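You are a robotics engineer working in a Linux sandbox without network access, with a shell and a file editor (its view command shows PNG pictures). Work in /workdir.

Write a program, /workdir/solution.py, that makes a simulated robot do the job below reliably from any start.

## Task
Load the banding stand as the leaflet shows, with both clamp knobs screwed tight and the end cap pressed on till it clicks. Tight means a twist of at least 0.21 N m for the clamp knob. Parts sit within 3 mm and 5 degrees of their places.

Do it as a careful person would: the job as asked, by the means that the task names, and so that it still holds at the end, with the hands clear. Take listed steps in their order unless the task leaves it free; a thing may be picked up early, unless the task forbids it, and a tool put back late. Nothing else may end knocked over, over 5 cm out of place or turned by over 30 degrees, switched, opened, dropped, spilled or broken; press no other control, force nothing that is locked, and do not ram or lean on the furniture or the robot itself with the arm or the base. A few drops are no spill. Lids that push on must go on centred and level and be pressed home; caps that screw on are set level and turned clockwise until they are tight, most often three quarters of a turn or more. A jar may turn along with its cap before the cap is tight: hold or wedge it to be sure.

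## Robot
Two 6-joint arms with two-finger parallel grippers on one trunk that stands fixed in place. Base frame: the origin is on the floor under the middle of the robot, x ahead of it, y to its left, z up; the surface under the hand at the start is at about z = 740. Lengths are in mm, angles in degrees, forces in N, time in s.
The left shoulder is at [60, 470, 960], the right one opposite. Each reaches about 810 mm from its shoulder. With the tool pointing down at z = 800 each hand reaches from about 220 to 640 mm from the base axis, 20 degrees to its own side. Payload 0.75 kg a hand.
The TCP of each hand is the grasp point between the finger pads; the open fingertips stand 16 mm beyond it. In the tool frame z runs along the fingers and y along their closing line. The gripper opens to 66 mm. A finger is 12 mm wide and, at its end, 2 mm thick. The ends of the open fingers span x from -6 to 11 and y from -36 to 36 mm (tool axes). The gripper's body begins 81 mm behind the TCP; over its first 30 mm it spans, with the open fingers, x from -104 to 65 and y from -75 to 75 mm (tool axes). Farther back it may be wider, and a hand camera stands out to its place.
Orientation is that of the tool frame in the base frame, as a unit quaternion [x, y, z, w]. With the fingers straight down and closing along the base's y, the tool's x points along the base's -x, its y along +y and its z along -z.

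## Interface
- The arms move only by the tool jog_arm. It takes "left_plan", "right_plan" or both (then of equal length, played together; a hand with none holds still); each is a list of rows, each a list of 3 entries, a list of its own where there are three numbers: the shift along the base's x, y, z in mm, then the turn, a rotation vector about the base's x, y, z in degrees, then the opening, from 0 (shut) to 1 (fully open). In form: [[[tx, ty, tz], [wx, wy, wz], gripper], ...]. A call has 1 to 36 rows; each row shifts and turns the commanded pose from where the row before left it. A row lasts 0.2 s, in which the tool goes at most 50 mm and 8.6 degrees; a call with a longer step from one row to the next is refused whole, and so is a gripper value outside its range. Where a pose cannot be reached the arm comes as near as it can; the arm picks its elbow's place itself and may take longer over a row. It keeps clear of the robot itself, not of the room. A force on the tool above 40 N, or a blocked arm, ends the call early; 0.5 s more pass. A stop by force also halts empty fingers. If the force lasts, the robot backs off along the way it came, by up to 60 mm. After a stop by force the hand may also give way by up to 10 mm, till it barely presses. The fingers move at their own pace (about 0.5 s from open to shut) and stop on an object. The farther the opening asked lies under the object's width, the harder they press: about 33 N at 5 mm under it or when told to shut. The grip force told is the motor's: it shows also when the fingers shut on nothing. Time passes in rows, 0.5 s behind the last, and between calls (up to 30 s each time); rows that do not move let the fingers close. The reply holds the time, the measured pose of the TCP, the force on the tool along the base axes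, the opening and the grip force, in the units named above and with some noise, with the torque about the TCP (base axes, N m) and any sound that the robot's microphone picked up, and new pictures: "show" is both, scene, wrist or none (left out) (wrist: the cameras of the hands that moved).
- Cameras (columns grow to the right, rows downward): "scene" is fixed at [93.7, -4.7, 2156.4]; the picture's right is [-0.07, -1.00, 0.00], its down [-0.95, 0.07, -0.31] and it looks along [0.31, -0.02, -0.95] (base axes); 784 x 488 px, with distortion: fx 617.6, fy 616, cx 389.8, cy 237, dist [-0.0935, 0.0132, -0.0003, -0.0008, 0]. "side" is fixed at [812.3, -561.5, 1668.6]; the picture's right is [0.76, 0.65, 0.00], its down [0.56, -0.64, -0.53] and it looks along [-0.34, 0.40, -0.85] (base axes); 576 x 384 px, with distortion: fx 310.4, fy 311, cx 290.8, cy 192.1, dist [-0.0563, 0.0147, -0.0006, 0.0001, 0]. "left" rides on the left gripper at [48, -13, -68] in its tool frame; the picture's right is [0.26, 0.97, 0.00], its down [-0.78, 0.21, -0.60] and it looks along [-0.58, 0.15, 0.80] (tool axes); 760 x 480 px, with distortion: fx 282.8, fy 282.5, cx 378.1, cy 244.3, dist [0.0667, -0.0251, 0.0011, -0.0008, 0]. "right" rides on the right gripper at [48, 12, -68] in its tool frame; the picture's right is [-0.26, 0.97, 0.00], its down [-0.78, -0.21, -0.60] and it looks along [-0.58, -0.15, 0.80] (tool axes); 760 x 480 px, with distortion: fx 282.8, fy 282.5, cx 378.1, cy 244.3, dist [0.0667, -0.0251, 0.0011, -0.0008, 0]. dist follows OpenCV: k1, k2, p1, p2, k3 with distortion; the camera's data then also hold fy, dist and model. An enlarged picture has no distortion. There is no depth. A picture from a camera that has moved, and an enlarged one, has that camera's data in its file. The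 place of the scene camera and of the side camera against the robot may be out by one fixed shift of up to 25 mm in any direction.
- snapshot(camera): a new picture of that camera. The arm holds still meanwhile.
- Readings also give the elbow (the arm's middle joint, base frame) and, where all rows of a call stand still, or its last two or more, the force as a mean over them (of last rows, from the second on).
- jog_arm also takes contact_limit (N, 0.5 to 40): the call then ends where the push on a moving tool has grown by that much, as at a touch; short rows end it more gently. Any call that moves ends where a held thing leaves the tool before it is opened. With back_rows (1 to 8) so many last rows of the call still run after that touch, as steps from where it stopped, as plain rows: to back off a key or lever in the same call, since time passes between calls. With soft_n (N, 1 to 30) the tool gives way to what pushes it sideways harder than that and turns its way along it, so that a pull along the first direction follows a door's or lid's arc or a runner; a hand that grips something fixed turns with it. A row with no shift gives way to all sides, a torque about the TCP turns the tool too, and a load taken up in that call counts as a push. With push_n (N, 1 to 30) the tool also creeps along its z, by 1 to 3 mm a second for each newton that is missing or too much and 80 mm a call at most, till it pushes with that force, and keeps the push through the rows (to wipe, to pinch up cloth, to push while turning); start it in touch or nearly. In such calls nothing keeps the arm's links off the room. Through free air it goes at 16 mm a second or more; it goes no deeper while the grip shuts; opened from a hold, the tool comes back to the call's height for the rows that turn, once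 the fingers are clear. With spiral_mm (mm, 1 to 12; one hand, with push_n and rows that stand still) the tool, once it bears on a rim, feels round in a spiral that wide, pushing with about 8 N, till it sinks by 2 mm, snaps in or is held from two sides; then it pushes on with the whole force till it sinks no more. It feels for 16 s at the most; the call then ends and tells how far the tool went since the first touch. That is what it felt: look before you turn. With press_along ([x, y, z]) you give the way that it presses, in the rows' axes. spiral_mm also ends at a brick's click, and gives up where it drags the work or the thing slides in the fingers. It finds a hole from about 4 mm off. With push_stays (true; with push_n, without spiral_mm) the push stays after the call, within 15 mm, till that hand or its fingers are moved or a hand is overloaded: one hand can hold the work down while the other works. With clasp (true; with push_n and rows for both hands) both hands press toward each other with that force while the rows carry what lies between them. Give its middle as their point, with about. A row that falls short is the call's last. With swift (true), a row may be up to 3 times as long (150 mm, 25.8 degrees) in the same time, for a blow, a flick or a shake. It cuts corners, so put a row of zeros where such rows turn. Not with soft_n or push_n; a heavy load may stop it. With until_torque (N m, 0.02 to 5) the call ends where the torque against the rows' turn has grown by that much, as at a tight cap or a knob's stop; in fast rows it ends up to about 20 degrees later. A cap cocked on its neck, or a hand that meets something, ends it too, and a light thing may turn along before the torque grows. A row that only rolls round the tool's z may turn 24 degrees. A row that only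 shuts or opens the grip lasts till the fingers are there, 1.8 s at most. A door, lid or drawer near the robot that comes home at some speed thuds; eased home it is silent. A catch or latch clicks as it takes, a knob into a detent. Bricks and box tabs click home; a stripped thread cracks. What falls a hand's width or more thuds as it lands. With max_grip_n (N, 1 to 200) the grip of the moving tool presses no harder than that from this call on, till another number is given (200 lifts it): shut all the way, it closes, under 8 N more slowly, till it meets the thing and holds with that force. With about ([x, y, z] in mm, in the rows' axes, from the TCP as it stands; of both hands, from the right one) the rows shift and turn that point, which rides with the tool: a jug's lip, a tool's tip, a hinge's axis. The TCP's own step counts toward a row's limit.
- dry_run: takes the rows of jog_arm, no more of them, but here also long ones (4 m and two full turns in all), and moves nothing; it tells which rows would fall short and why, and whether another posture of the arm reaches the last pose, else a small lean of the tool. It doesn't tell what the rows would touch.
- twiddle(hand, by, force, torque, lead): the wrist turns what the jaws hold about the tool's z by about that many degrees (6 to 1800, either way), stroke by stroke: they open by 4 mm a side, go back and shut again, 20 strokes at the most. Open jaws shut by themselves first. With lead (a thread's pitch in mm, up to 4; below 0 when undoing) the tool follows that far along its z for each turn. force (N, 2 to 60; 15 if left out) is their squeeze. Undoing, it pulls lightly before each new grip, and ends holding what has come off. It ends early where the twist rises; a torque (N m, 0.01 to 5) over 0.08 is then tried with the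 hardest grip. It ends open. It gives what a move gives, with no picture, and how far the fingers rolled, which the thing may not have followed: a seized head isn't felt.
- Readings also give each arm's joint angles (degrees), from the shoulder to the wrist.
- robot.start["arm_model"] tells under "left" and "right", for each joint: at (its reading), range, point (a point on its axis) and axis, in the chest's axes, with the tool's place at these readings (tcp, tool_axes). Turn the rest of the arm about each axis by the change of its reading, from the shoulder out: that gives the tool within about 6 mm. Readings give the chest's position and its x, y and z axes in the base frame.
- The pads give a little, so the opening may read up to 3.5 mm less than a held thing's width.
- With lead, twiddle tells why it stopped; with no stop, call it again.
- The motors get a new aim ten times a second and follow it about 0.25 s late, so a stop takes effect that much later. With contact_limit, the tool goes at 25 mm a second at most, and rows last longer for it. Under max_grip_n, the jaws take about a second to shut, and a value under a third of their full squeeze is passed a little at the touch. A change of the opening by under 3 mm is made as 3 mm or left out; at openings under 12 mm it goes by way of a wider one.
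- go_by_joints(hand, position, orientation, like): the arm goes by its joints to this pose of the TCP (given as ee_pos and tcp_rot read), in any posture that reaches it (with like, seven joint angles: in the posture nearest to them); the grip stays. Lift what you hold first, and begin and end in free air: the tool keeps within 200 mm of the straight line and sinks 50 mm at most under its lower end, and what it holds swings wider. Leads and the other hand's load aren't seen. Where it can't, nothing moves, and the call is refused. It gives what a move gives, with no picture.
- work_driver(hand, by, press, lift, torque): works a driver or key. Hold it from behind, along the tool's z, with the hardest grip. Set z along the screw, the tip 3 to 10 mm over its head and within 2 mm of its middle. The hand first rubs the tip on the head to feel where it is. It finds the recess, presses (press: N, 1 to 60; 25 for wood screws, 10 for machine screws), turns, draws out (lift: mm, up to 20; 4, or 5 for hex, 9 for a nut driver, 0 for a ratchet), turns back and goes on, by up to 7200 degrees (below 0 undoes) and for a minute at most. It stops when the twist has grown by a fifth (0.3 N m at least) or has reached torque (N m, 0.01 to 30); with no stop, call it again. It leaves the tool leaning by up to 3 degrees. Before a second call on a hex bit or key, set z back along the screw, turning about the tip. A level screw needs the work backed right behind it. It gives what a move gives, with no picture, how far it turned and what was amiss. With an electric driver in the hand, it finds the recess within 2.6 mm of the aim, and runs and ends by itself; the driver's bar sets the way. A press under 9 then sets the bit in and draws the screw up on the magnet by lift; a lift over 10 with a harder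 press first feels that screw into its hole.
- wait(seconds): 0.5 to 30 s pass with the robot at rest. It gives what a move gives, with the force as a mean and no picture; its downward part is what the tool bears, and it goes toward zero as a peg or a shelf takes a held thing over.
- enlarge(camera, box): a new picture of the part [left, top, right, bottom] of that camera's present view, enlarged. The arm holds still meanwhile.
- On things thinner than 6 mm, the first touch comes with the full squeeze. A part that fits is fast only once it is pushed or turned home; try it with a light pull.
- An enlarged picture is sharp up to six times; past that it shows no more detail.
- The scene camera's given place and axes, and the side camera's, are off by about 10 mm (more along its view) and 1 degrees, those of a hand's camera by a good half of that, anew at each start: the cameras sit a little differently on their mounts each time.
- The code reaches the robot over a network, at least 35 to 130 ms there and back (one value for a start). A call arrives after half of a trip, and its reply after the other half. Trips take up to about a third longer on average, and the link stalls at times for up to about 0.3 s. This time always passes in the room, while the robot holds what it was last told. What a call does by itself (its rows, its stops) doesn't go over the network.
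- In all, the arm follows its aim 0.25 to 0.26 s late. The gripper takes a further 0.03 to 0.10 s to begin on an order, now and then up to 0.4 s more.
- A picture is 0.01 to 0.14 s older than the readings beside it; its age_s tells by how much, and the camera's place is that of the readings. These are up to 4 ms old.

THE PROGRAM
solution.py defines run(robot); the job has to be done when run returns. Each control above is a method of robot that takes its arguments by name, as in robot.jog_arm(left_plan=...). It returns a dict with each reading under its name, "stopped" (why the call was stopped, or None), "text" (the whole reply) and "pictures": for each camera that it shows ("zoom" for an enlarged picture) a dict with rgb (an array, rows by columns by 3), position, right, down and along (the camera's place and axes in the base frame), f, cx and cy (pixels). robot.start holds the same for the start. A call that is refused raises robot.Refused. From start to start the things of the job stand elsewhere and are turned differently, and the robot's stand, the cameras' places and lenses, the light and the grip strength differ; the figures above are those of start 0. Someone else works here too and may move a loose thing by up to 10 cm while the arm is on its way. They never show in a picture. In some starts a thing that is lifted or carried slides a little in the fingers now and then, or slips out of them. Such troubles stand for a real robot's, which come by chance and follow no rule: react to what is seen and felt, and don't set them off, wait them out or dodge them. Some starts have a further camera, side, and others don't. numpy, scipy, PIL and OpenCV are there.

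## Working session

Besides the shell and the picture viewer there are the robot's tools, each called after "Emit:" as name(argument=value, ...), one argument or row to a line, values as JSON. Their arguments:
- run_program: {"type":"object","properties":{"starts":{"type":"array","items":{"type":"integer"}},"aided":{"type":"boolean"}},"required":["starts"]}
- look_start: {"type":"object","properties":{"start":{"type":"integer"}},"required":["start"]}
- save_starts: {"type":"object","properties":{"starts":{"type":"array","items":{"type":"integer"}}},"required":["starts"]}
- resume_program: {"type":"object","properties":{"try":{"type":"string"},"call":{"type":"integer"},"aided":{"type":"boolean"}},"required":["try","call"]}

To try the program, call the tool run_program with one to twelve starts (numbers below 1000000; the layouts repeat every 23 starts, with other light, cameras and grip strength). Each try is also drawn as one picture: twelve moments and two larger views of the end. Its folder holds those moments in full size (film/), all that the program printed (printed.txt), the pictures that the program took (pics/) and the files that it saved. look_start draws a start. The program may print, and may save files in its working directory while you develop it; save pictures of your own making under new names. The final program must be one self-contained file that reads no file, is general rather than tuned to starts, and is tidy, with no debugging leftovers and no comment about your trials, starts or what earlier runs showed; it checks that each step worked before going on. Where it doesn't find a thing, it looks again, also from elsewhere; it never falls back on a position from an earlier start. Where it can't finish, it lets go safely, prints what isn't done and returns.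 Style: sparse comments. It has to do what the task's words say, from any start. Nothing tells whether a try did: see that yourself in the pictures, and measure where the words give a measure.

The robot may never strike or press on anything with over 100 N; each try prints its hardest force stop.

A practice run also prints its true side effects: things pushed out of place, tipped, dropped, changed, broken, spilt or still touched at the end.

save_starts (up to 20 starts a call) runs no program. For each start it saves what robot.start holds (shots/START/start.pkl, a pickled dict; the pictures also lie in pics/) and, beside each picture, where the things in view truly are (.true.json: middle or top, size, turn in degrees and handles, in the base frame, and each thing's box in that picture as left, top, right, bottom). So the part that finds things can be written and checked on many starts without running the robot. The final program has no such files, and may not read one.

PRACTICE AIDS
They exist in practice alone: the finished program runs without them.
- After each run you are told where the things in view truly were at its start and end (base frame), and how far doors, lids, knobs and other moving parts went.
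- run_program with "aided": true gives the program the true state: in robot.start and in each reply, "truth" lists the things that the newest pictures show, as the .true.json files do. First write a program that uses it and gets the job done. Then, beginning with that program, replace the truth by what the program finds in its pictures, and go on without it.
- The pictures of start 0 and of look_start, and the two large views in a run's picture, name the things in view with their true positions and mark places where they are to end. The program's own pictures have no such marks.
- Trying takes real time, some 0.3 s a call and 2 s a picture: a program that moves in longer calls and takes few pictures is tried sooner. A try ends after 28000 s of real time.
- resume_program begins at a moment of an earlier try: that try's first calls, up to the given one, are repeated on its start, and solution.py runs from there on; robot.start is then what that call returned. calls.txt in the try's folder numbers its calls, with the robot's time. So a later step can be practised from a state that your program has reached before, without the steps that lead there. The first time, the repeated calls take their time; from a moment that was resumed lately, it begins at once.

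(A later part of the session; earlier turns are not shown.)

```bash
cd /workdir && cat lib/a_geom.py lib/b_shapes.py
```

```text
"""Loads the banding stand as its leaflet shows. Lengths are in mm, angles in degrees."""
import collections
import copy
import functools
import itertools
import math

import cv2
import numpy as np
from scipy.optimize import least_squares
from scipy.spatial import ConvexHull
from scipy.spatial.transform import Rotation

DEG = math.pi / 180
UP = np.array([0.0, 0.0, 1.0])
TABLE = 740.0


class Trouble(Exception):
    """A move did not work out."""


class Astray(Trouble):
    """The table is not as the robot remembers it."""


class Lost(Trouble):
    """A part cannot be found."""


# ---------------------------------------------------------------- poses

def unit(v):
    v = np.asarray(v, float)
    return v / (np.linalg.norm(v, axis=-1, keepdims=True) + 1e-12)


def norm(v):
    return float(np.linalg.norm(v))


def wrap(angle):
    return (angle + 180) % 360 - 180


def heading(v):
    return math.atan2(v[1], v[0]) / DEG


def angle_between(a, b):
    return math.acos(min(1.0, max(-1.0, float(unit(a) @ unit(b))))) / DEG


def shift(x=0.0, y=0.0, z=0.0):
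    pose = np.eye(4)
    pose[:3, 3] = x, y, z
    return pose


def turn(x=0.0, y=0.0, z=0.0):
    pose = np.eye(4)
    pose[:3, :3] = cv2.Rodrigues(np.array([x, y, z], float) * DEG)[0]
    return pose


def turn_about(point, vector):
    return shift(*point) @ turn(*vector) @ shift(*-np.asarray(point))


def rotation_vector(pose):
    return Rotation.from_matrix(pose[:3, :3]).as_rotvec() / DEG


def inverse(pose):
    out = np.eye(4)
    out[:3, :3] = pose[:3, :3].T
    out[:3, 3] = -pose[:3, 3] @ pose[:3, :3]
    return out


def apply(pose, points):
    return np.asarray(points, float) @ pose[:3, :3].T + pose[:3, 3]


def step_between(a, b):
    return b[:3, 3] - a[:3, 3], rotation_vector(b @ inverse(a))


def blend(a, b, share):
    move, spin = step_between(a, b)
    return shift(*share * move) @ turn_about(a[:3, 3], share * spin) @ a


def aligning(a, b):
    """Rotation vector that turns direction a into direction b."""
    axis = np.cross(a, b)
    if norm(axis) < 1e-9:
        axis = np.cross(a, [0.6, 0.8, 0.0])
    return unit(axis) * angle_between(a, b)


# ---------------------------------------------------------------- arm geometry

SHOULDER = {"left": np.array([60.0, 470.0, 960.0]), "right": np.array([60.0, -470.0, 960.0])}
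UPPER_ARM = np.array([59.55, 0.0, 300.0])
FOREARM, HAND = 300.0, 199.75
JOINT_LOW = np.array([-170, -100, 28, -168, 11, -168])
JOINT_HIGH = np.array([170, 68, 170, 168, 120, 168])
FULL_OPENING = 66.0


def arm_frames(side, q):
    upper = shift(*SHOULDER[side]) @ turn(z=q[0]) @ turn(y=q[1])
    elbow = upper @ shift(*UPPER_ARM) @ turn(y=q[2] - 90)
    wrist = elbow @ shift(x=FOREARM) @ turn(x=q[3]) @ turn(y=q[4]) @ turn(x=q[5])
    return elbow, wrist, wrist @ shift(x=HAND) @ turn(y=90)


def forward(side, q):
    return arm_frames(side, q)[2]


def solve_joints(side, tool, flipped=False):
    w = tool[:3, 3] - tool[:3, 2] * HAND - SHOULDER[side]
    upper, reach = math.hypot(UPPER_ARM[0], UPPER_ARM[2]), math.sqrt(w @ w)
    if not 60 < reach < upper + FOREARM:
        return None
    rise = math.asin(w[2] / reach) / DEG
    at_shoulder = math.acos((upper ** 2 + reach ** 2 - FOREARM ** 2) / (2 * upper * reach)) / DEG
    at_wrist = math.acos((FOREARM ** 2 + reach ** 2 - upper ** 2) / (2 * FOREARM * reach)) / DEG
    waist, pitch = heading(w), at_wrist - rise
    shoulder = 90 - rise - at_shoulder - math.atan2(UPPER_ARM[0], UPPER_ARM[2]) / DEG
    m = (turn(z=waist) @ turn(y=pitch))[:3, :3].T @ tool[:3, :3]
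    bend = math.acos(min(1.0, max(-1.0, m[0, 2]))) / DEG
    twist, roll = math.atan2(m[1, 2], -m[2, 2]) / DEG, math.atan2(m[0, 1], -m[0, 0]) / DEG
    if flipped:
        twist, bend, roll = wrap(twist + 180), -bend, wrap(roll + 180)
    return np.array([waist, shoulder, pitch + 90 - shoulder, twist, bend, roll])


def tool_pose(point, azimuth, lean):
    """Fingers down, then leaned so that they point towards the azimuth; the camera is behind."""
    return shift(*point) @ turn(z=azimuth) @ turn(y=180 - lean)


# ---------------------------------------------------------------- shapes

def ring(radius, z, spacing):
    count = int(np.clip(2 * math.pi * radius / spacing, 8, 72))
    a = (np.arange(count) + 0.5) * 2 * math.pi / count
    c, s = np.cos(a), np.sin(a)
    return np.stack([radius * c, radius * s, 0 * a + z, -s, c, 0 * a], 1)


def segment(a, b, spacing):
    a, b = np.array(a, float), np.array(b, float)
    count = int(np.clip(norm(b - a) / spacing, 2, 48))
    points = a + (np.arange(count)[:, None] + 0.5) / count * (b - a)
    return np.hstack([points, np.tile(unit(b - a), (count, 1))])


def behind_hull(points, eye, planes, grow):
    start = points @ planes[:, :3].T + planes[:, 3] - grow
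    rate = (eye - points) @ planes[:, :3].T + 1e-9
    cut = -start / rate
    return np.where(rate < 0, cut, 0).max(1, initial=0) < np.where(rate > 0, cut, 1).min(1, initial=1)


class Round:
    """A turned shape with its origin in the middle of its underside. Outlines are rows of point and tangent."""

    def __init__(self, profile, bore=0.0, colour=None, marks=()):
        self.profile, self.bore, self.colour = profile, bore, colour
        self.radius, self.height = np.max(profile, 0).astype(float)
        self.middle = np.array([0, 0, self.height / 2])
        self.extent = math.hypot(self.radius, self.height / 2)
        self.rings = list(profile) + [(r, z) for r in (bore, *marks) if r for z in (0, self.height)]
        pairs = [(a, b) for a, b in zip(profile, profile[1:]) if b[1] > a[1]]
        self.walls = [(a[0], a[1], b[1]) for a, b in pairs if a[0] == b[0]]
        self.solids = np.array([(min(a[0], b[0]), a[1], b[1]) for a, b in pairs], float)
        self.flip = turn_about(self.middle, [180, 0, 0])
        self.reversible = np.allclose([(r, self.height - z) for r, z in profile[::-1]], profile)

    def hides(self, points, eye, grow=-0.15):
        radius, low, high = (self.solids + [grow, -grow, grow]).T[:, :, None]
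        d = eye - points + 1e-7
        a, b = (d[:, :2] ** 2).sum(1), (points[:, :2] * d[:, :2]).sum(1)
        root = np.sqrt(np.maximum(b * b - a * ((points[:, :2] ** 2).sum(1) - radius ** 2), 0))
        u, v = (low - points[:, 2]) / d[:, 2], (high - points[:, 2]) / d[:, 2]
        enter = np.maximum((-b - root) / a, np.minimum(u, v)).clip(0)
        leave = np.minimum((-b + root) / a, np.maximum(u, v)).clip(None, 1)
        return (enter < leave).any(0)

    def outline(self, eye, spacing):
        lines = [ring(r, z, spacing) for r, z in self.rings]
        for (r, low, high), sign in itertools.product(self.walls, (-1, 1)):
            if norm(eye[:2]) > r:
                a = heading(eye) * DEG + sign * math.acos(r / norm(eye[:2]))
                x, y = r * math.cos(a), r * math.sin(a)
                lines.append(segment([x, y, low], [x, y, high], spacing))
        lines = np.vstack(lines)
        return lines[~self.hides(lines[:, :3], eye)]

    def resting(self, rotation, spot):
        """The pose in which the shape, turned so, touches the level of a spot with its middle above it."""
        lowest = min(z * rotation[2, 2] - r * norm(rotation[2, :2]) for r, z in self.profile)
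        return shift(*spot[:2] - apply(rotation, self.middle)[:2], spot[2] - lowest) @ rotation

    @functools.cache
    def skin(self, spacing):
        path = [(self.bore, 0), *self.profile, (self.bore, self.height)]
        spots = np.vstack([segment([*a, 0], [*b, 0], spacing) for a, b in zip(path, path[1:])])
        return np.vstack([ring(r, z, spacing)[:, :3] for r, z in spots[:, :2]])


class Dome(Round):
    """A cap with a blind bore, whose rounded top shows an edge only against what lies behind it."""

    def __init__(self, profile, bore, colour):
        super().__init__(profile, 0.0, colour)
        self.rings = profile[:-1] + [(bore, 0)]

    def outline(self, eye, spacing):
        (wide, low), (narrow, high) = self.profile[-2:]
        crown = ring(narrow, high, spacing)
        sight = eye - crown[:, :3]
        slope = (crown[:, :2] * sight[:, :2]).sum(1) * (high - low) / narrow + (wide - narrow) * sight[:, 2]
        skyline = (slope * sight[:, 2] < 0) & ~self.hides(crown[:, :3], eye)
        return np.vstack([super().outline(eye, spacing), crown[skyline]])


class Slab:
    """A plate with upright pins."""
    colour = None

    def __init__(self, size, pins, bevel=0.0):
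        self.half, self.height, self.edge = np.array(size[:2]) / 2, size[2], size[2] - bevel
        self.pins = [(pin, np.array([x, y, size[2]], float)) for pin, x, y in pins]
        self.corners = np.array([[-1, -1], [1, -1], [1, 1], [-1, 1]]) * self.half
        self.middle = np.array([0.0, 0.0, size[2]])
        self.extent = norm(self.half) + 20

    def with_pin(self, pin, at):
        slab = copy.copy(self)
        slab.pins = self.pins + [(pin, at)]
        return slab

    def hides(self, points, eye, grow=-0.15):
        return np.any([pin.hides(points - at, eye - at, grow) for pin, at in self.pins], 0)

    def outline(self, eye, spacing):
        lines = []
        for a, b in zip(self.corners, np.roll(self.corners, -1, 0)):
            lines.append(segment([*a, self.edge], [*b, self.edge], 1.5 * spacing))
            if (eye[:2] - a) @ unit(a + b) > 0.25 * eye[2]:
                lines.append(segment([*a, 0], [*b, 0], 3 * spacing))
        for pin, at in self.pins:
            nearness = norm(eye - at - pin.middle) / norm(eye)
            lines.append(pin.outline(eye - at, spacing * nearness) + [*at, 0, 0, 0])
        lines = np.vstack(lines)
        return lines[~self.hides(lines[:, :3], eye)]

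    def skin(self, spacing):
        sides = zip(self.corners, np.roll(self.corners, -1, 0))
        rim = [segment([*a, self.height], [*b, self.height], spacing)[:, :3] for a, b in sides]
        return np.vstack(rim + [pin.skin(spacing) + at for pin, at in self.pins])


def tube(radius, height, bore, colour, marks=()):
    return Round([(radius, 0), (radius, height)], bore, colour, marks)


def hub(height, colour):
    return Round([(29, 0), (29, 8), (18.3, 8), (18.3, height - 3), (15.3, height)], 5.5, colour)


def threaded_post(length):
    return Round([(5, 0), (5, length - 12.5), (4, length - 11.5), (4, length - 1.3), (2.7, length)])


# hue, hue tolerance, saturation range, brightness range relative to the table
RED = (0, 12, 0.5, 1, 0.45, 9)
ORANGE = (24, 9, 0.62, 1, 0.5, 9)
TAN = (31, 10, 0.33, 0.62, 0.45, 9)
YELLOW = (45, 9, 0.48, 1, 0.6, 9)
GREEN = (133, 22, 0.45, 1, 0.3, 9)
BLUE = (216, 14, 0.45, 1, 0.45, 9)
WHITE = (0, 180, 0, 0.22, 1.3, 9)
PALE = (0, 180, 0, 0.22, 1.1, 9)
CARDBOARD = (33, 16, 0.25, 0.8, 0, 9)
BLACK = (0, 180, 0, 0.3, 0, 0.75)

STAND = Slab((300, 110, 14), [(threaded_post(131.5), -100, 0), (Round([(4, 0), (4, 106.7), (2.7, 108)]), 0, 0),
                              (threaded_post(83.5), 100, 0)], bevel=1.5)
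BOARDS = [Slab((260, 180, 8), [(Round([(3.5, 0), (3.5, 18)]), x, 45)]) for x in (-90, 90)]
SHAPES = {
    "brake disc": tube(22, 8, 5.5, RED),
    "yellow hub": hub(24, YELLOW),
    "blue hub": Round([(15.3, 0), (18.3, 3), (18.3, 16), (29, 16), (29, 24)], 5.5, BLUE),
    "green hub": hub(32, GREEN),
    "guide roller": tube(11, 100, 4.5, ORANGE),
    "film reel": tube(28, 100, 19, PALE, [22.5]),
    "paper roll": tube(28, 30, 19, TAN),
    "keeper disc": tube(29, 8, 5.5, WHITE),
    "clamp knob": Round([(9, 0), (9, 4), (15.7, 4), (15.7, 15)], 4.2, BLACK),
    "end cap": Dome([(9, 0), (9, 12), (5, 15)], 4.2, BLACK),
    "spacer sleeve": tube(11, 30, 5.5, None),
}

FINGER = np.array([[8.3, 0, 16], [-2, 0, 16], [8.3, 1.5, 16], [-2, 1.5, 16], [17, 20, -27], [17, 3, -27],
                   [-21, 4, -34], [-15, 22, -30], [-24, 6, -62], [-24, 30, -62], [20, 6, -62], [20, 30, -62]])
KNUCKLE = np.array([[17, 3, -27], [17, 20, -27]]
                   + [[x, y, z] for x, z in ((27, -38), (27, -52), (20, -62), (0, -45)) for y in (3, 28)])


def box(x, y, z):
    return np.array(list(itertools.product(x, y, z)), float)


def planes_of(corners):
    return np.unique(ConvexHull(corners).equations.round(6), axis=0)


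class Fingers:
    colour, middle, extent = None, np.zeros(3), 90.0

    def __init__(self, width):
        self.width = width
        self.pieces = [(piece + [0, width / 2, 0]) * [1, sign, 1] for sign in (-1, 1) for piece in (FINGER, KNUCKLE)]
        self.planes = [planes_of(piece) for piece in self.pieces]

    def hides(self, points, eye, grow):
        return np.any([behind_hull(points, eye, planes, grow) for planes in self.planes], 0)

    def outline(self, eye, spacing):
        corners = np.array([[16.2, 18.1, -24], [8.3, 0.14, 16], [-2, 0, 16], [-19.5, 4.67, -34]]) + [0, self.width / 2, 0]
        chains = corners * [1, -1, 1], corners[::-1]
        return np.vstack([segment(a, b, 1.5 * spacing) for chain in chains for a, b in zip(chain, chain[1:])])
```

```bash
cd /workdir && cat lib/c_vision.py lib/d_arm.py
```

```text
# ---------------------------------------------------------------- pictures and outline fitting

class Unknown:
    def __init__(self, spread):
        self.spread = np.array(spread, float)
        self.x = np.zeros(len(spread))


class Body:
    """A shape at an adjustable pose, given in the base frame or, while held, in the tool frame."""

    def __init__(self, shape, pose, spread=(30, 30, 0.1, 0.05, 0.05, 5), name="", held=False):
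        self.shape, self.name, self.held, self.fast = shape, name, held, False
        self.place(pose, spread)

    def place(self, pose, spread=None):
        self.origin = pose
        self.change = Unknown(self.change.spread if spread is None else spread)

    def locate(self):
        x = self.change.x
        return shift(*x[:3]) @ turn_about(apply(self.origin, self.shape.middle), x[3:]) @ self.origin

    pose = property(locate)

    @property
    def middle(self):
        return apply(self.origin, self.shape.middle) + self.change.x[:3]

    @property
    def tilt(self):
        return angle_between(self.pose[:3, 2], UP)


def camera_pose(picture):
    pose = shift(*picture["position"])
    u, _, v = np.linalg.svd(np.array([picture[k] for k in ("right", "down", "along")], float).T)
    pose[:3, :3] = u @ v
    return pose


class View:
    """One picture of a hand camera."""

    def __init__(self, arm, picture):
        self.arm, self.fingers = arm, Fingers(arm.width)
        self.reading = solve_joints(arm.side, camera_pose(picture) @ inverse(arm.mount), arm.reading[4] < 0)
        self.load = gravity_load(arm.side, self.reading)
        self.slack = Unknown([0.4, 0.4, 0.4, 0.12, 0.12, 0.12])
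        self.focal = np.array([picture["f"], picture.get("fy", picture["f"])])
        self.centre = np.array([picture["cx"], picture["cy"]])
        self.dist = np.array(picture.get("dist", np.zeros(5)), float)
        rgb = np.ascontiguousarray(picture["rgb"], np.uint8)
        self.size = np.array(rgb.shape[1::-1])
        self.hsv = cv2.cvtColor(cv2.GaussianBlur(rgb, (0, 0), 1.0), cv2.COLOR_RGB2HSV_FULL)
        tones = cv2.GaussianBlur(np.sqrt(rgb.astype(np.float32) + 12), (0, 0), 0.8) * 3000
        self.tones = tones.astype(np.uint16)
        gx, gy = cv2.Sobel(tones, -1, 1, 0, scale=0.125), cv2.Sobel(tones, -1, 0, 1, scale=0.125)
        xx, yy, xy = (cv2.transform(a * b, np.ones((1, 3))) for a, b in ((gx, gx), (gy, gy), (gx, gy)))
        self.noise = math.sqrt(np.median(xx[::3, ::3])) * 1.15 + 12
        gain = 127 * self.strength(np.sqrt(xx + yy)) / (xx + yy + 1)
        self.edges = np.dstack([(xx - yy) * gain, 2 * xy * gain]).astype(np.int8)
        self.update()

    def strength(self, slope):
        excess = np.maximum(slope / self.noise - 1.5, 0)
        return excess / (excess + 3)

    def locate(self):
        x = self.slack.x
        tool = self.arm.forward(self.reading + self.arm.offset.x + self.arm.flex.x * self.load)
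        return shift(*x[:3]) @ tool @ turn(*x[3:]) @ self.arm.lens()

    def update(self):
        self.pose, self.lens = self.locate(), self.arm.lens()
        self.tool = self.pose @ inverse(self.lens)

    def imagined_from(self, tool):
        view = copy.copy(self)
        view.tool, view.pose = tool, tool @ self.lens
        return view

    def distortion(self, x, y):
        k1, k2, p1, p2, k3 = self.dist
        r2 = np.minimum(x * x + y * y, 2.9)
        swell = r2 * (k1 + r2 * (k2 + r2 * k3))
        return x * swell + 2 * p1 * x * y + p2 * (r2 + 2 * x * x), y * swell + p1 * (r2 + 2 * y * y) + 2 * p2 * x * y

    def project(self, points, pose=None):
        pose = self.pose if pose is None else pose
        local = (points - pose[:3, 3]) @ pose[:3, :3]
        depth = np.maximum(local[..., 2], 1e-3)
        x, y = np.clip(local[..., 0] / depth, -3, 3), np.clip(local[..., 1] / depth, -3, 3)
        dx, dy = self.distortion(x, y)
        return np.stack([x + dx, y + dy], -1) * self.focal + self.centre

    def ray(self, pixel):
        seen = ideal = (np.asarray(pixel) - self.centre) / self.focal
        for _ in range(10):
            ideal = seen - self.distortion(*ideal)
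        return unit([*ideal, 1])

    def inside(self, pixels, margin=4):
        return ((pixels > margin) & (pixels < self.size - 1 - margin)).all(-1)

    def sample(self, image, pixels):
        at = np.clip(np.rint(pixels).astype(int), 0, self.size - 1)
        return image[at[..., 1], at[..., 0]]

    def coloured(self, hsv, colour, fade=1.0):
        hue, tolerance, pale, vivid, dark, bright = colour
        s, v = hsv[..., 1], hsv[..., 2]
        hues = np.abs(wrap(np.arange(256) * 360 / 256 - hue)) <= tolerance
        return hues[hsv[..., 0]] & (s >= 255 * pale * fade) & (s <= 255 * vivid) \
            & (v >= min(dark * self.arm.level, 235)) & (v <= bright * self.arm.level)

    def likeness(self, pixels, colour):
        """1 where the colour shows, less where a sheen fades it."""
        hsv = self.sample(self.hsv, pixels)
        return 0.4 * self.coloured(hsv, colour) + 0.6 * self.coloured(hsv, colour, 0.7)

    def clear_area(self):
        mask = np.ones(self.size[::-1], np.uint8)
        for piece in self.fingers.pieces:
            shares = np.linspace(0, 1, 12)[:, None, None, None]
            points = (piece[:, None] * shares + piece * (1 - shares)).reshape(-1, 3)
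            points = points[apply(inverse(self.lens), points)[:, 2] > 4]
            cv2.fillConvexPoly(mask, cv2.convexHull(self.project(points, self.lens).astype(np.int32)), 0)
        return cv2.erode(mask, np.ones((9, 9), np.uint8), borderValue=0) > 0


class Sighting:
    """The visible outline of a body in a view."""

    def __init__(self, view, body, others=(), spacing=4.0):
        self.view, self.body, self.others = view, body, others
        self.camera = view.lens if body.held else view.pose
        pose, eye = body.pose, self.camera[:3, 3]
        self.scale = view.focal[0] / norm(body.middle - eye)
        lines = body.shape.outline(apply(inverse(pose), eye), spacing / self.scale)
        shown = self.shows(apply(pose, lines[:, :3]))
        self.share, self.count, self.length = shown.mean(), int(shown.sum()), len(lines) / self.scale
        self.points = apply(pose, lines[shown, :3])
        self.pixels = view.project(self.points, self.camera)
        along = unit(view.project(self.points + 0.05 * lines[shown, 3:] @ pose[:3, :3].T, self.camera) - self.pixels)
        self.normals = np.stack([-along[:, 1], along[:, 0]], 1)
        self.facing = np.stack([along[:, 1] ** 2 - along[:, 0] ** 2, -2 * along.prod(1)], 1)
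        self.flow = (view.project(self.points + 0.05 * np.eye(3)[:, None], self.camera) - self.pixels) / 0.05

    def shows(self, points):
        view, body = self.view, self.body
        shown = view.inside(view.project(points, self.camera))
        if isinstance(body.shape, Fingers) or not shown.any():
            return shown
        parent = view.tool if body.held else np.eye(4)
        points, eye = apply(parent, points), view.pose[:3, 3]
        shown &= ~view.fingers.hides(apply(inverse(view.tool), points), view.lens[:3, 3], 1.0)
        here = apply(parent, body.middle) - eye
        for other in self.others:
            frame = view.tool if other.held else np.eye(4)
            there = apply(frame, other.middle) - eye
            overlap = 1.2 * (body.shape.extent / norm(here) + other.shape.extent / norm(there))
            if other is not body and norm(here / norm(here) - there / norm(there)) < overlap:
                local = inverse(frame @ other.pose)
                shown &= ~other.shape.hides(apply(local, points), apply(local, eye), 0.6 if other.held else -0.5)
        return shown

    def find_edges(self, reach):
        """Distance along each normal to the likeliest edge, and that edge's strength."""
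        step = max(0.5, reach / 6)
        offsets = np.arange(-int((2.2 * reach + 2) / step), int((2.2 * reach + 2) / step) + 1) * step
        across = self.pixels[:, None] + offsets[:, None] * self.normals[:, None]
        aside = 1.5 * self.normals[:, None, ::-1] * [1, -1]
        tones = sum(cv2.remap(self.view.tones, (across + k * aside).astype(np.float32), None, cv2.INTER_CUBIC,
                              borderMode=cv2.BORDER_REPLICATE) / np.float32(3) for k in (-1, 0, 1))
        slope = np.linalg.norm(tones[:, 2:] - tones[:, :-2], axis=-1) / (2 * step)
        before, here, after, offsets = slope[:, :-2], slope[:, 1:-1], slope[:, 2:], offsets[2:-2]
        strength = self.view.strength(here) * ((here > before) & (here >= after))
        best = np.arange(self.count), (strength * np.exp(-0.5 * (offsets / reach) ** 2)).argmax(1)
        bend = np.minimum(before[best] - 2 * here[best] + after[best], -1e-6)
        return offsets[best[1]] + step * np.clip(0.5 * (before[best] - after[best]) / bend, -0.5, 0.5), strength[best]

    def support(self):
        tolerance = math.hypot(0.8, 0.3 * self.scale)
        miss, strength = self.find_edges(1.5 * tolerance)
        found = unit(self.view.sample(self.view.edges, self.pixels + miss[:, None] * self.normals))
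        parallel = np.clip((found * self.facing).sum(1) * 2 - 0.8, 0, 1)
        return float(np.mean(np.minimum(strength * 1.6, 1) * parallel * np.exp(-0.5 * (miss / tolerance) ** 2)))

    def colour_share(self):
        shape, pose = self.body.shape, self.body.pose
        skin = shape.skin(shape.extent / 4)
        points = apply(pose, skin[~shape.hides(skin, apply(inverse(pose), self.camera[:3, 3]))])
        pixels = self.view.project(points[self.shows(points)], self.camera)
        return self.view.likeness(pixels, shape.colour).sum() / max(len(pixels), 1)

    def shifted_support(self, shifts):
        pixels = self.pixels + np.tensordot(shifts, self.flow, 1)
        return (self.view.sample(self.view.edges, pixels) * self.facing).sum((1, 2)) / (127 * self.count)


def sightings_of(pairs, others=(), spacing=4.0):
    return [s for s in (Sighting(view, body, others, spacing) for view, body in pairs) if s.count >= 8]


def fit_outlines(pairs, unknowns, reaches, others=()):
    """Adjusts the unknowns until the outlines lie on picture edges, sought within each reach in turn."""
    ends = np.cumsum([len(u.x) for u in unknowns])
    stiffness = 1 / np.concatenate([u.spread for u in unknowns]) ** 2

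    def twists(locate, depends):
        out = np.zeros((6, ends[-1]))
        for unknown, end in zip(unknowns, ends):
            if unknown in depends:
                back = inverse(locate())
                for i in range(len(unknown.x)):
                    unknown.x[i] += 1e-4
                    d = locate() @ back / 1e-4
                    unknown.x[i] -= 1e-4
                    out[:, end - len(unknown.x) + i] = *d[:3, 3], d[2, 1], d[0, 2], d[1, 0]
        return out

    for reach in reaches:
        terms, cameras = [], {}
        bodies = {body: twists(body.locate, [body.change]) for body in {body for _, body in pairs}}
        for s in sightings_of(pairs, others):
            view, arm, held = s.view, s.view.arm, s.body.held
            if (view, held) not in cameras:
                cameras[view, held] = twists(arm.lens if held else view.locate, [*arm.errors, arm.eye, view.slack])
            pixels = max(1.3, reach * s.scale)
            miss, strength = s.find_edges(pixels)
            pull = (s.flow * s.normals).sum(-1).T
            weight = strength * min(1, 60 / s.count) / (0.5 + (0.25 * s.scale) ** 2)
            terms.append((np.hstack([pull, np.cross(s.points, pull)]), bodies[s.body] - cameras[view, held],
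                          miss, weight, 0.5 * pixels))
        x = np.concatenate([u.x for u in unknowns])
        step = np.zeros_like(x)
        for power in (1, 1, 2, 2):
            normal, gradient = np.diag(stiffness), -stiffness * x
            for slope, twist, miss, weight, width in terms:
                weighted = slope.T * weight / (1 + ((slope @ (twist @ step) - miss) / width) ** 2) ** power
                normal += twist.T @ (weighted @ slope @ twist)
                gradient += twist.T @ (weighted @ miss)
            step = np.linalg.solve(normal, gradient)
        for unknown, end in zip(unknowns, ends):
            unknown.x += step[end - len(unknown.x):end]
        for view in {view for view, _ in pairs}:
            view.update()


Match = collections.namedtuple("Match", "body quality merit")
NO_MATCH = Match(None, 0.0, 0.0)


def match(body, views, others, by_colour=True):
    """How well the views bear a body out: its quality from 0 to 1, and a merit that favours a rich outline."""
    seen = sightings_of([(view, body) for view in views], others)
    weights = np.array([s.share for s in seen])
    if weights.sum() < 0.1:
        return NO_MATCH
    quality, length = np.average([(s.support(), s.length) for s in seen], 0, weights)
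    if by_colour and body.shape.colour:
        quality *= min(1.0, 0.3 + 1.4 * np.average([s.colour_share() for s in seen], weights=weights))
    return Match(body, quality, quality * math.sqrt(length))


def best_match(matches):
    return max(matches, key=lambda found: found.merit, default=NO_MATCH)


def slide_to_edges(body, views, reach, others=(), step=1.5):
    """Shifts a body, level or else along the finger pads, to where most of its outline meets edges."""
    ticks = np.arange(-reach, reach + 0.01, step)
    shifts = np.array(list(itertools.product(ticks, ticks, [0.0])))[:, [0, 2, 1] if body.held else [0, 1, 2]]
    seen = sightings_of([(view, body) for view in views], others, 5.0)
    if not seen:
        return 0.0
    score = sum(s.share * s.shifted_support(shifts) for s in seen) / (sum(s.share for s in seen) + 0.2)
    body.place(shift(*shifts[score.argmax()]) @ body.pose)
    return score.max()


def best_views(views, point, count):
    def worth(view):
        pixel, eye = view.project(point), view.pose[:3, 3]
        covered = view.fingers.hides(apply(inverse(view.tool), [point]), view.lens[:3, 3], 2.0)[0]
        return 0.0 if covered or not view.inside(pixel, 15) else 1 / norm(point - eye)
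    rated = sorted(((worth(view), view) for view in views), key=lambda pair: -pair[0])
    return [view for value, view in rated[:count] if value > 0]


# ---------------------------------------------------------------- calibration

WORK_LOW, WORK_HIGH = np.array([230.0, -700.0]), np.array([750.0, 700.0])
LANDMARKS = "brake disc", "yellow hub", "blue hub", "green hub", "guide roller", "paper roll", "keeper disc"


def table_grid(step, z):
    x, y = (np.arange(low, high, step) for low, high in zip(WORK_LOW, WORK_HIGH))
    return np.stack([*np.meshgrid(x, y, indexing="ij"), np.full((len(x), len(y)), z)], -1)


def table_level(views):
    values = []
    for view in views:
        pixels = view.project(table_grid(15, TABLE)[5:-5, 12:-12])
        values.append(view.sample(view.hsv, pixels)[view.sample(view.clear_area, pixels)][:, 2])
    return float(np.median(np.concatenate(values)))


def calibrate_lens(arm, views):
    """Finds how the camera sits on the hand from the dark outline of the fingers."""
    pairs = [(view, Body(view.fingers, np.eye(4), held=True)) for view in views if view.fingers.width > 15]
    ticks = np.arange(-18, 18.1, 1.5)
    shifts, score = np.array(list(itertools.product(ticks, repeat=3))), 0
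    for view, body in pairs[::2]:
        lines = body.shape.outline(None, 3.0)
        shade = cv2.GaussianBlur(np.log(view.tones.mean(2, dtype=np.float32)), (0, 0), 2.5)
        slope = np.dstack([-cv2.Sobel(shade, -1, 0, 1), cv2.Sobel(shade, -1, 1, 0)]) / 8
        along = unit(view.project(lines[:, :3] + lines[:, 3:], arm.mount) - view.project(lines[:, :3], arm.mount))
        pixels = view.project(lines[:, :3] - shifts[:, None], arm.mount)
        score += np.tanh((view.sample(slope, pixels) * along).sum(-1) / 0.025).mean(1)
    arm.eye.x[:3] = shifts[score.argmax()]
    for view in views:
        view.update()
    fit_outlines(pairs, [arm.eye], [1.2, 0.8, 0.5, 0.4])
    for view in views:
        view.update()


def colour_spots(view, shape):
    """Directions, in the camera's frame, of the patches that have a part's colour and size."""
    mask = view.coloured(view.hsv, shape.colour).astype(np.uint8)
    clear, spots = view.clear_area, []
    size = math.sqrt(shape.radius ** 2 * 0.75 + shape.radius * shape.height * 0.3)
    for contour in cv2.findContours(cv2.medianBlur(mask, 3), cv2.RETR_EXTERNAL, cv2.CHAIN_APPROX_NONE)[0]:
        m = cv2.moments(cv2.convexHull(contour))
        if m["m00"] < 40 or view.sample(clear, contour[:, 0]).mean() < 0.9:
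            continue
        ray = view.ray([m["m10"] / m["m00"], m["m01"] / m["m00"]])
        way = view.pose[:3, :3] @ ray
        distance = (TABLE + 8 + shape.height / 2 - view.pose[2, 3]) / min(way[2], -0.01)
        point = view.pose[:3, 3] + way * distance
        radius = math.sqrt(m["m00"] / math.pi * ray[2] ** 3) * distance / view.focal[0]
        if 0.65 < radius / size < 1.4 and np.all((point[:2] > WORK_LOW) & (point[:2] < WORK_HIGH)):
            spots.append((view, ray, point))
    return spots


def calibrate_by_colours(arms, views):
    """A first estimate of the joints' misreadings, from coloured parts seen in many views."""
    def miss(spot, point):
        view, ray, _ = spot
        return (view.pose[:3, :3] @ ray - unit(point - view.pose[:3, 3])) / DEG

    marks, groups = [], []
    for name in LANDMARKS:
        spots = [spot for view in views for spot in colour_spots(view, SHAPES[name])]
        group = max(([s for s in spots if norm(miss(s, spot[2])) < 10] for spot in spots), key=len, default=[])
        if len(group) >= 3:
            marks.append(np.median([s[2] for s in group], 0))
            groups.append(group)
    if len(marks) < 3:
        raise Trouble("too few parts in sight to calibrate the arms")

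    def residuals(x):
        for arm, offset in zip(arms, x[:12].reshape(2, 6)):
            arm.offset.x = offset.copy()
        for view in views:
            view.update()
        moves = x[12:].reshape(-1, 3)
        misses = [miss(spot, mark + move) / 0.5 for mark, move, group in zip(marks, moves, groups) for spot in group]
        return np.concatenate([*misses, *(arm.offset.x / arm.offset.spread for arm in arms), *(moves / [60, 60, 4])])

    x = np.zeros(12 + 3 * len(marks))
    for loss, scale in (("soft_l1", 3.0), ("cauchy", 2.0)):
        x = least_squares(residuals, x, loss=loss, f_scale=scale, x_scale=[1] * 12 + [8] * (len(x) - 12), max_nfev=10).x
    residuals(x)


# ---------------------------------------------------------------- arm control

PLAY, PLAY_UNDER_LOAD = np.array([0.09, 0.03, 0.42, 0.18, 0.19, 0.19]), np.array([0, 0.78, 0, 0, 0, 0])
SAG = np.array([0.0, 1.25, 0.7, 6.0, 3.2, 0.0])
STIFFNESS = np.array([3.0, 5.2, 6.3, 0.8, 1.9, 0.15])  # N m per degree
LEAST_STEP = np.array([0.08, 0.1, 0.15, 0.3, 0.2, 0.3])
RUN_UP = np.array([0.5, 1.0, 1.4, 1.5, 1.6, 1.5])


def gravity_load(side, q, beyond_wrist=70.0):
    """The lever, in half metres, of a downward force about each joint."""
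    elbow, wrist, _ = arm_frames(side, q)
    mass = apply(wrist, [beyond_wrist, 0, 0])
    axes = [UP, elbow[:3, 1], elbow[:3, 1], elbow[:3, 0], (wrist @ turn(x=-q[5]))[:3, 1], UP]
    pivots = [SHOULDER[side], SHOULDER[side], elbow[:3, 3]] + [wrist[:3, 3]] * 3
    return (np.cross(UP, mass - pivots) * axes).sum(1) / 500


def swing(start, end, pace=1.0):
    count = max(1, math.ceil(np.max(np.abs(end - start) / [3.5, 3.5, 5, 7, 7, 7]) / pace))
    return [start + (end - start) * (i + 1) / count for i in range(count)]


def within_limits(q):
    return q is not None and np.all((q > JOINT_LOW) & (q < JOINT_HIGH))


class Arm:
    """Works in true joint angles and allows for misreadings, sag and friction."""

    def __init__(self, robot, side):
        self.robot, self.side = robot, side
        self.offset = Unknown([2, 1, 1, 4, 3, 4])
        self.flex = Unknown([0.01, 0.4, 0.6, 1.5, 1.5, 0.01])
        self.footing = Unknown([3, 3, 4, 0.4, 0.4])
        self.errors = [self.offset, self.flex, self.footing]
        self.eye = Unknown([8, 8, 8, 0.6, 0.6, 0.6])
        self.play = np.zeros(6)
        self.opening, self.span, self.level, self.clicked = FULL_OPENING, 0.0, 110.0, False
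        self.held = self.view = None
        self.note(robot.start)
        self.aim, self.landings = self.command_for(self.q), 0
        picture = robot.snapshot(camera=side)["pictures"][side]
        self.mount = inverse(forward(side, self.reading)) @ camera_pose(picture)

    def note(self, reply):
        key = self.side + "_"
        tool = shift(*reply[key + "ee_pos"])
        tool[:3, :3] = Rotation.from_quat(reply[key + "tcp_rot"]).as_matrix()
        self.reading = solve_joints(self.side, tool, reply[key + "joint angles"][5] < 0)
        self.width = reply[key + "width"]
        self.force = np.array(reply[key + "contact_force"])
        self.torque = np.array(reply[key + "wrist_torque"])
        self.clicked |= any(sound in (reply.get("heard") or "") for sound in ("snap", "click"))

    def misreading(self, q):
        return self.offset.x + self.flex.x * gravity_load(self.side, q)

    @property
    def q(self):
        return self.reading + self.misreading(self.reading)

    @property
    def tool(self):
        return self.forward(self.q)

    def base(self):
        return shift(*self.footing.x[:3]) @ turn_about(SHOULDER[self.side], [*self.footing.x[3:], 0])

    def forward(self, q):
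        return self.base() @ forward(self.side, q)

    def solve(self, tool):
        return solve_joints(self.side, inverse(self.base()) @ tool)

    def lens(self):
        return shift(*self.eye.x[:3]) @ self.mount @ turn(*self.eye.x[3:])

    def command_for(self, q):
        return forward(self.side, q - self.misreading(q) - SAG * gravity_load(self.side, q) + self.play)

    def rows_to(self, goal):
        move, spin = step_between(self.aim, goal)
        count = max(1, math.ceil(max(norm(move) / 48, norm(spin) / 8.3)))
        self.aim = goal
        return [[(move / count).tolist(), (spin / count).tolist(), self.opening / FULL_OPENING]] * count

    def follow(self, path, rest=0, touching=False, **options):
        """Runs along joint poses; returns why it was stopped, if it was."""
        rows, before = [], self.q
        idle = np.abs(np.array([before, *path]) - before).max(0) < LEAST_STEP
        path = [np.where(idle, before, q) for q in path]
        for last, q in zip([before] + path, path):
            play = (PLAY + PLAY_UNDER_LOAD * gravity_load(self.side, q)) * np.where(idle, 0.3, 1)
            self.play = np.clip(self.play + 8 * (q - last), -play, play)
            rows += self.rows_to(self.command_for(q))
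        rows += self.rows_to(self.aim) * rest
        for first in range(0, len(rows), 36):
            reply = self.robot.jog_arm(**{self.side + "_plan": rows[first:first + 36]}, show="none", **options)
            self.note(reply)
            if reply.get("heard"): log("HEARD", reply["heard"])  #D
            if reply["stopped"]:
                break
        if reply["stopped"]:
            self.aim, self.landings = self.command_for(self.q), 0
            log("STOP", reply["stopped"][:100])  #D
        elif not touching:
            self.aim = blend(self.aim, self.command_for(self.q), max(0.35, 1 / (1.3 + self.landings)))
            self.landings += 1
        if self.held and not self.grasps():
            raise Trouble(f"the {self.held.name} slipped out of the fingers")
        return reply["stopped"]

    def grasps(self):
        return -6 < self.width - self.span < 3.5

    def pushing(self, q, force):
        return q + force * 0.5 * gravity_load(self.side, q, HAND) / STIFFNESS

    def move(self, path, rest=0):
        if self.follow(path, rest):
            raise Astray("the arm was stopped on its way")

    def grip(self, span):
        self.opening, self.span = 0.0, span
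        self.follow([], rest=1, touching=True)

    def release(self, opening):
        """Takes the strain off the arm, then opens the fingers."""
        self.follow([self.q], touching=True)
        self.opening = min(opening, FULL_OPENING)
        self.follow([], rest=1, touching=True)

    def look(self):
        self.view = View(self, self.robot.snapshot(camera=self.side)["pictures"][self.side])
        return self.view

    def magnify(self, view, point, times):
        half = view.size / (2 * times)
        middle = np.clip(view.project(point), half, view.size - half)
        frame = [int(edge) for edge in (*middle - half, *middle + half)]
        return View(self, self.robot.enlarge(camera=self.side, box=frame)["pictures"]["zoom"])

    def line(self, goal, pace=20.0, start=None):
        start = self.tool if start is None else start
        move, spin = step_between(start, goal)
        count = max(1, math.ceil(max(norm(move) / pace, norm(spin) / 6)))
        return self.through([blend(start, goal, (i + 1) / count) for i in range(count)])

    def through(self, tools):
        path = [self.solve(tool) for tool in tools]
        if any(q is None for q in path):
            raise Trouble("a pose is out of reach")
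        return path

    def raised(self, q, height):
        tool = self.forward(q)
        rise = max(0.0, height - tool[2, 3])
        straight = self.solve(shift(z=rise) @ tool)
        if within_limits(straight) and np.abs(straight - q).max() < 60:
            return straight
        return q - np.array([0, 1, 0, 0, 0, 0]) * rise / norm((tool[:3, 3] - SHOULDER[self.side])[:2]) / DEG

    def run_up(self, goal):
        """A path to a pose on which every joint arrives moving as it will when the hand goes further down."""
        q, above = self.through([goal, shift(z=12) @ goal])
        way = q - above
        way = np.where(way < -0.01, -1, 1) * np.maximum(np.abs(way), RUN_UP)
        return swing(self.q, q - way, 0.4) + [q - way * share for share in (1, 0.6, 0.25, 0)]
```

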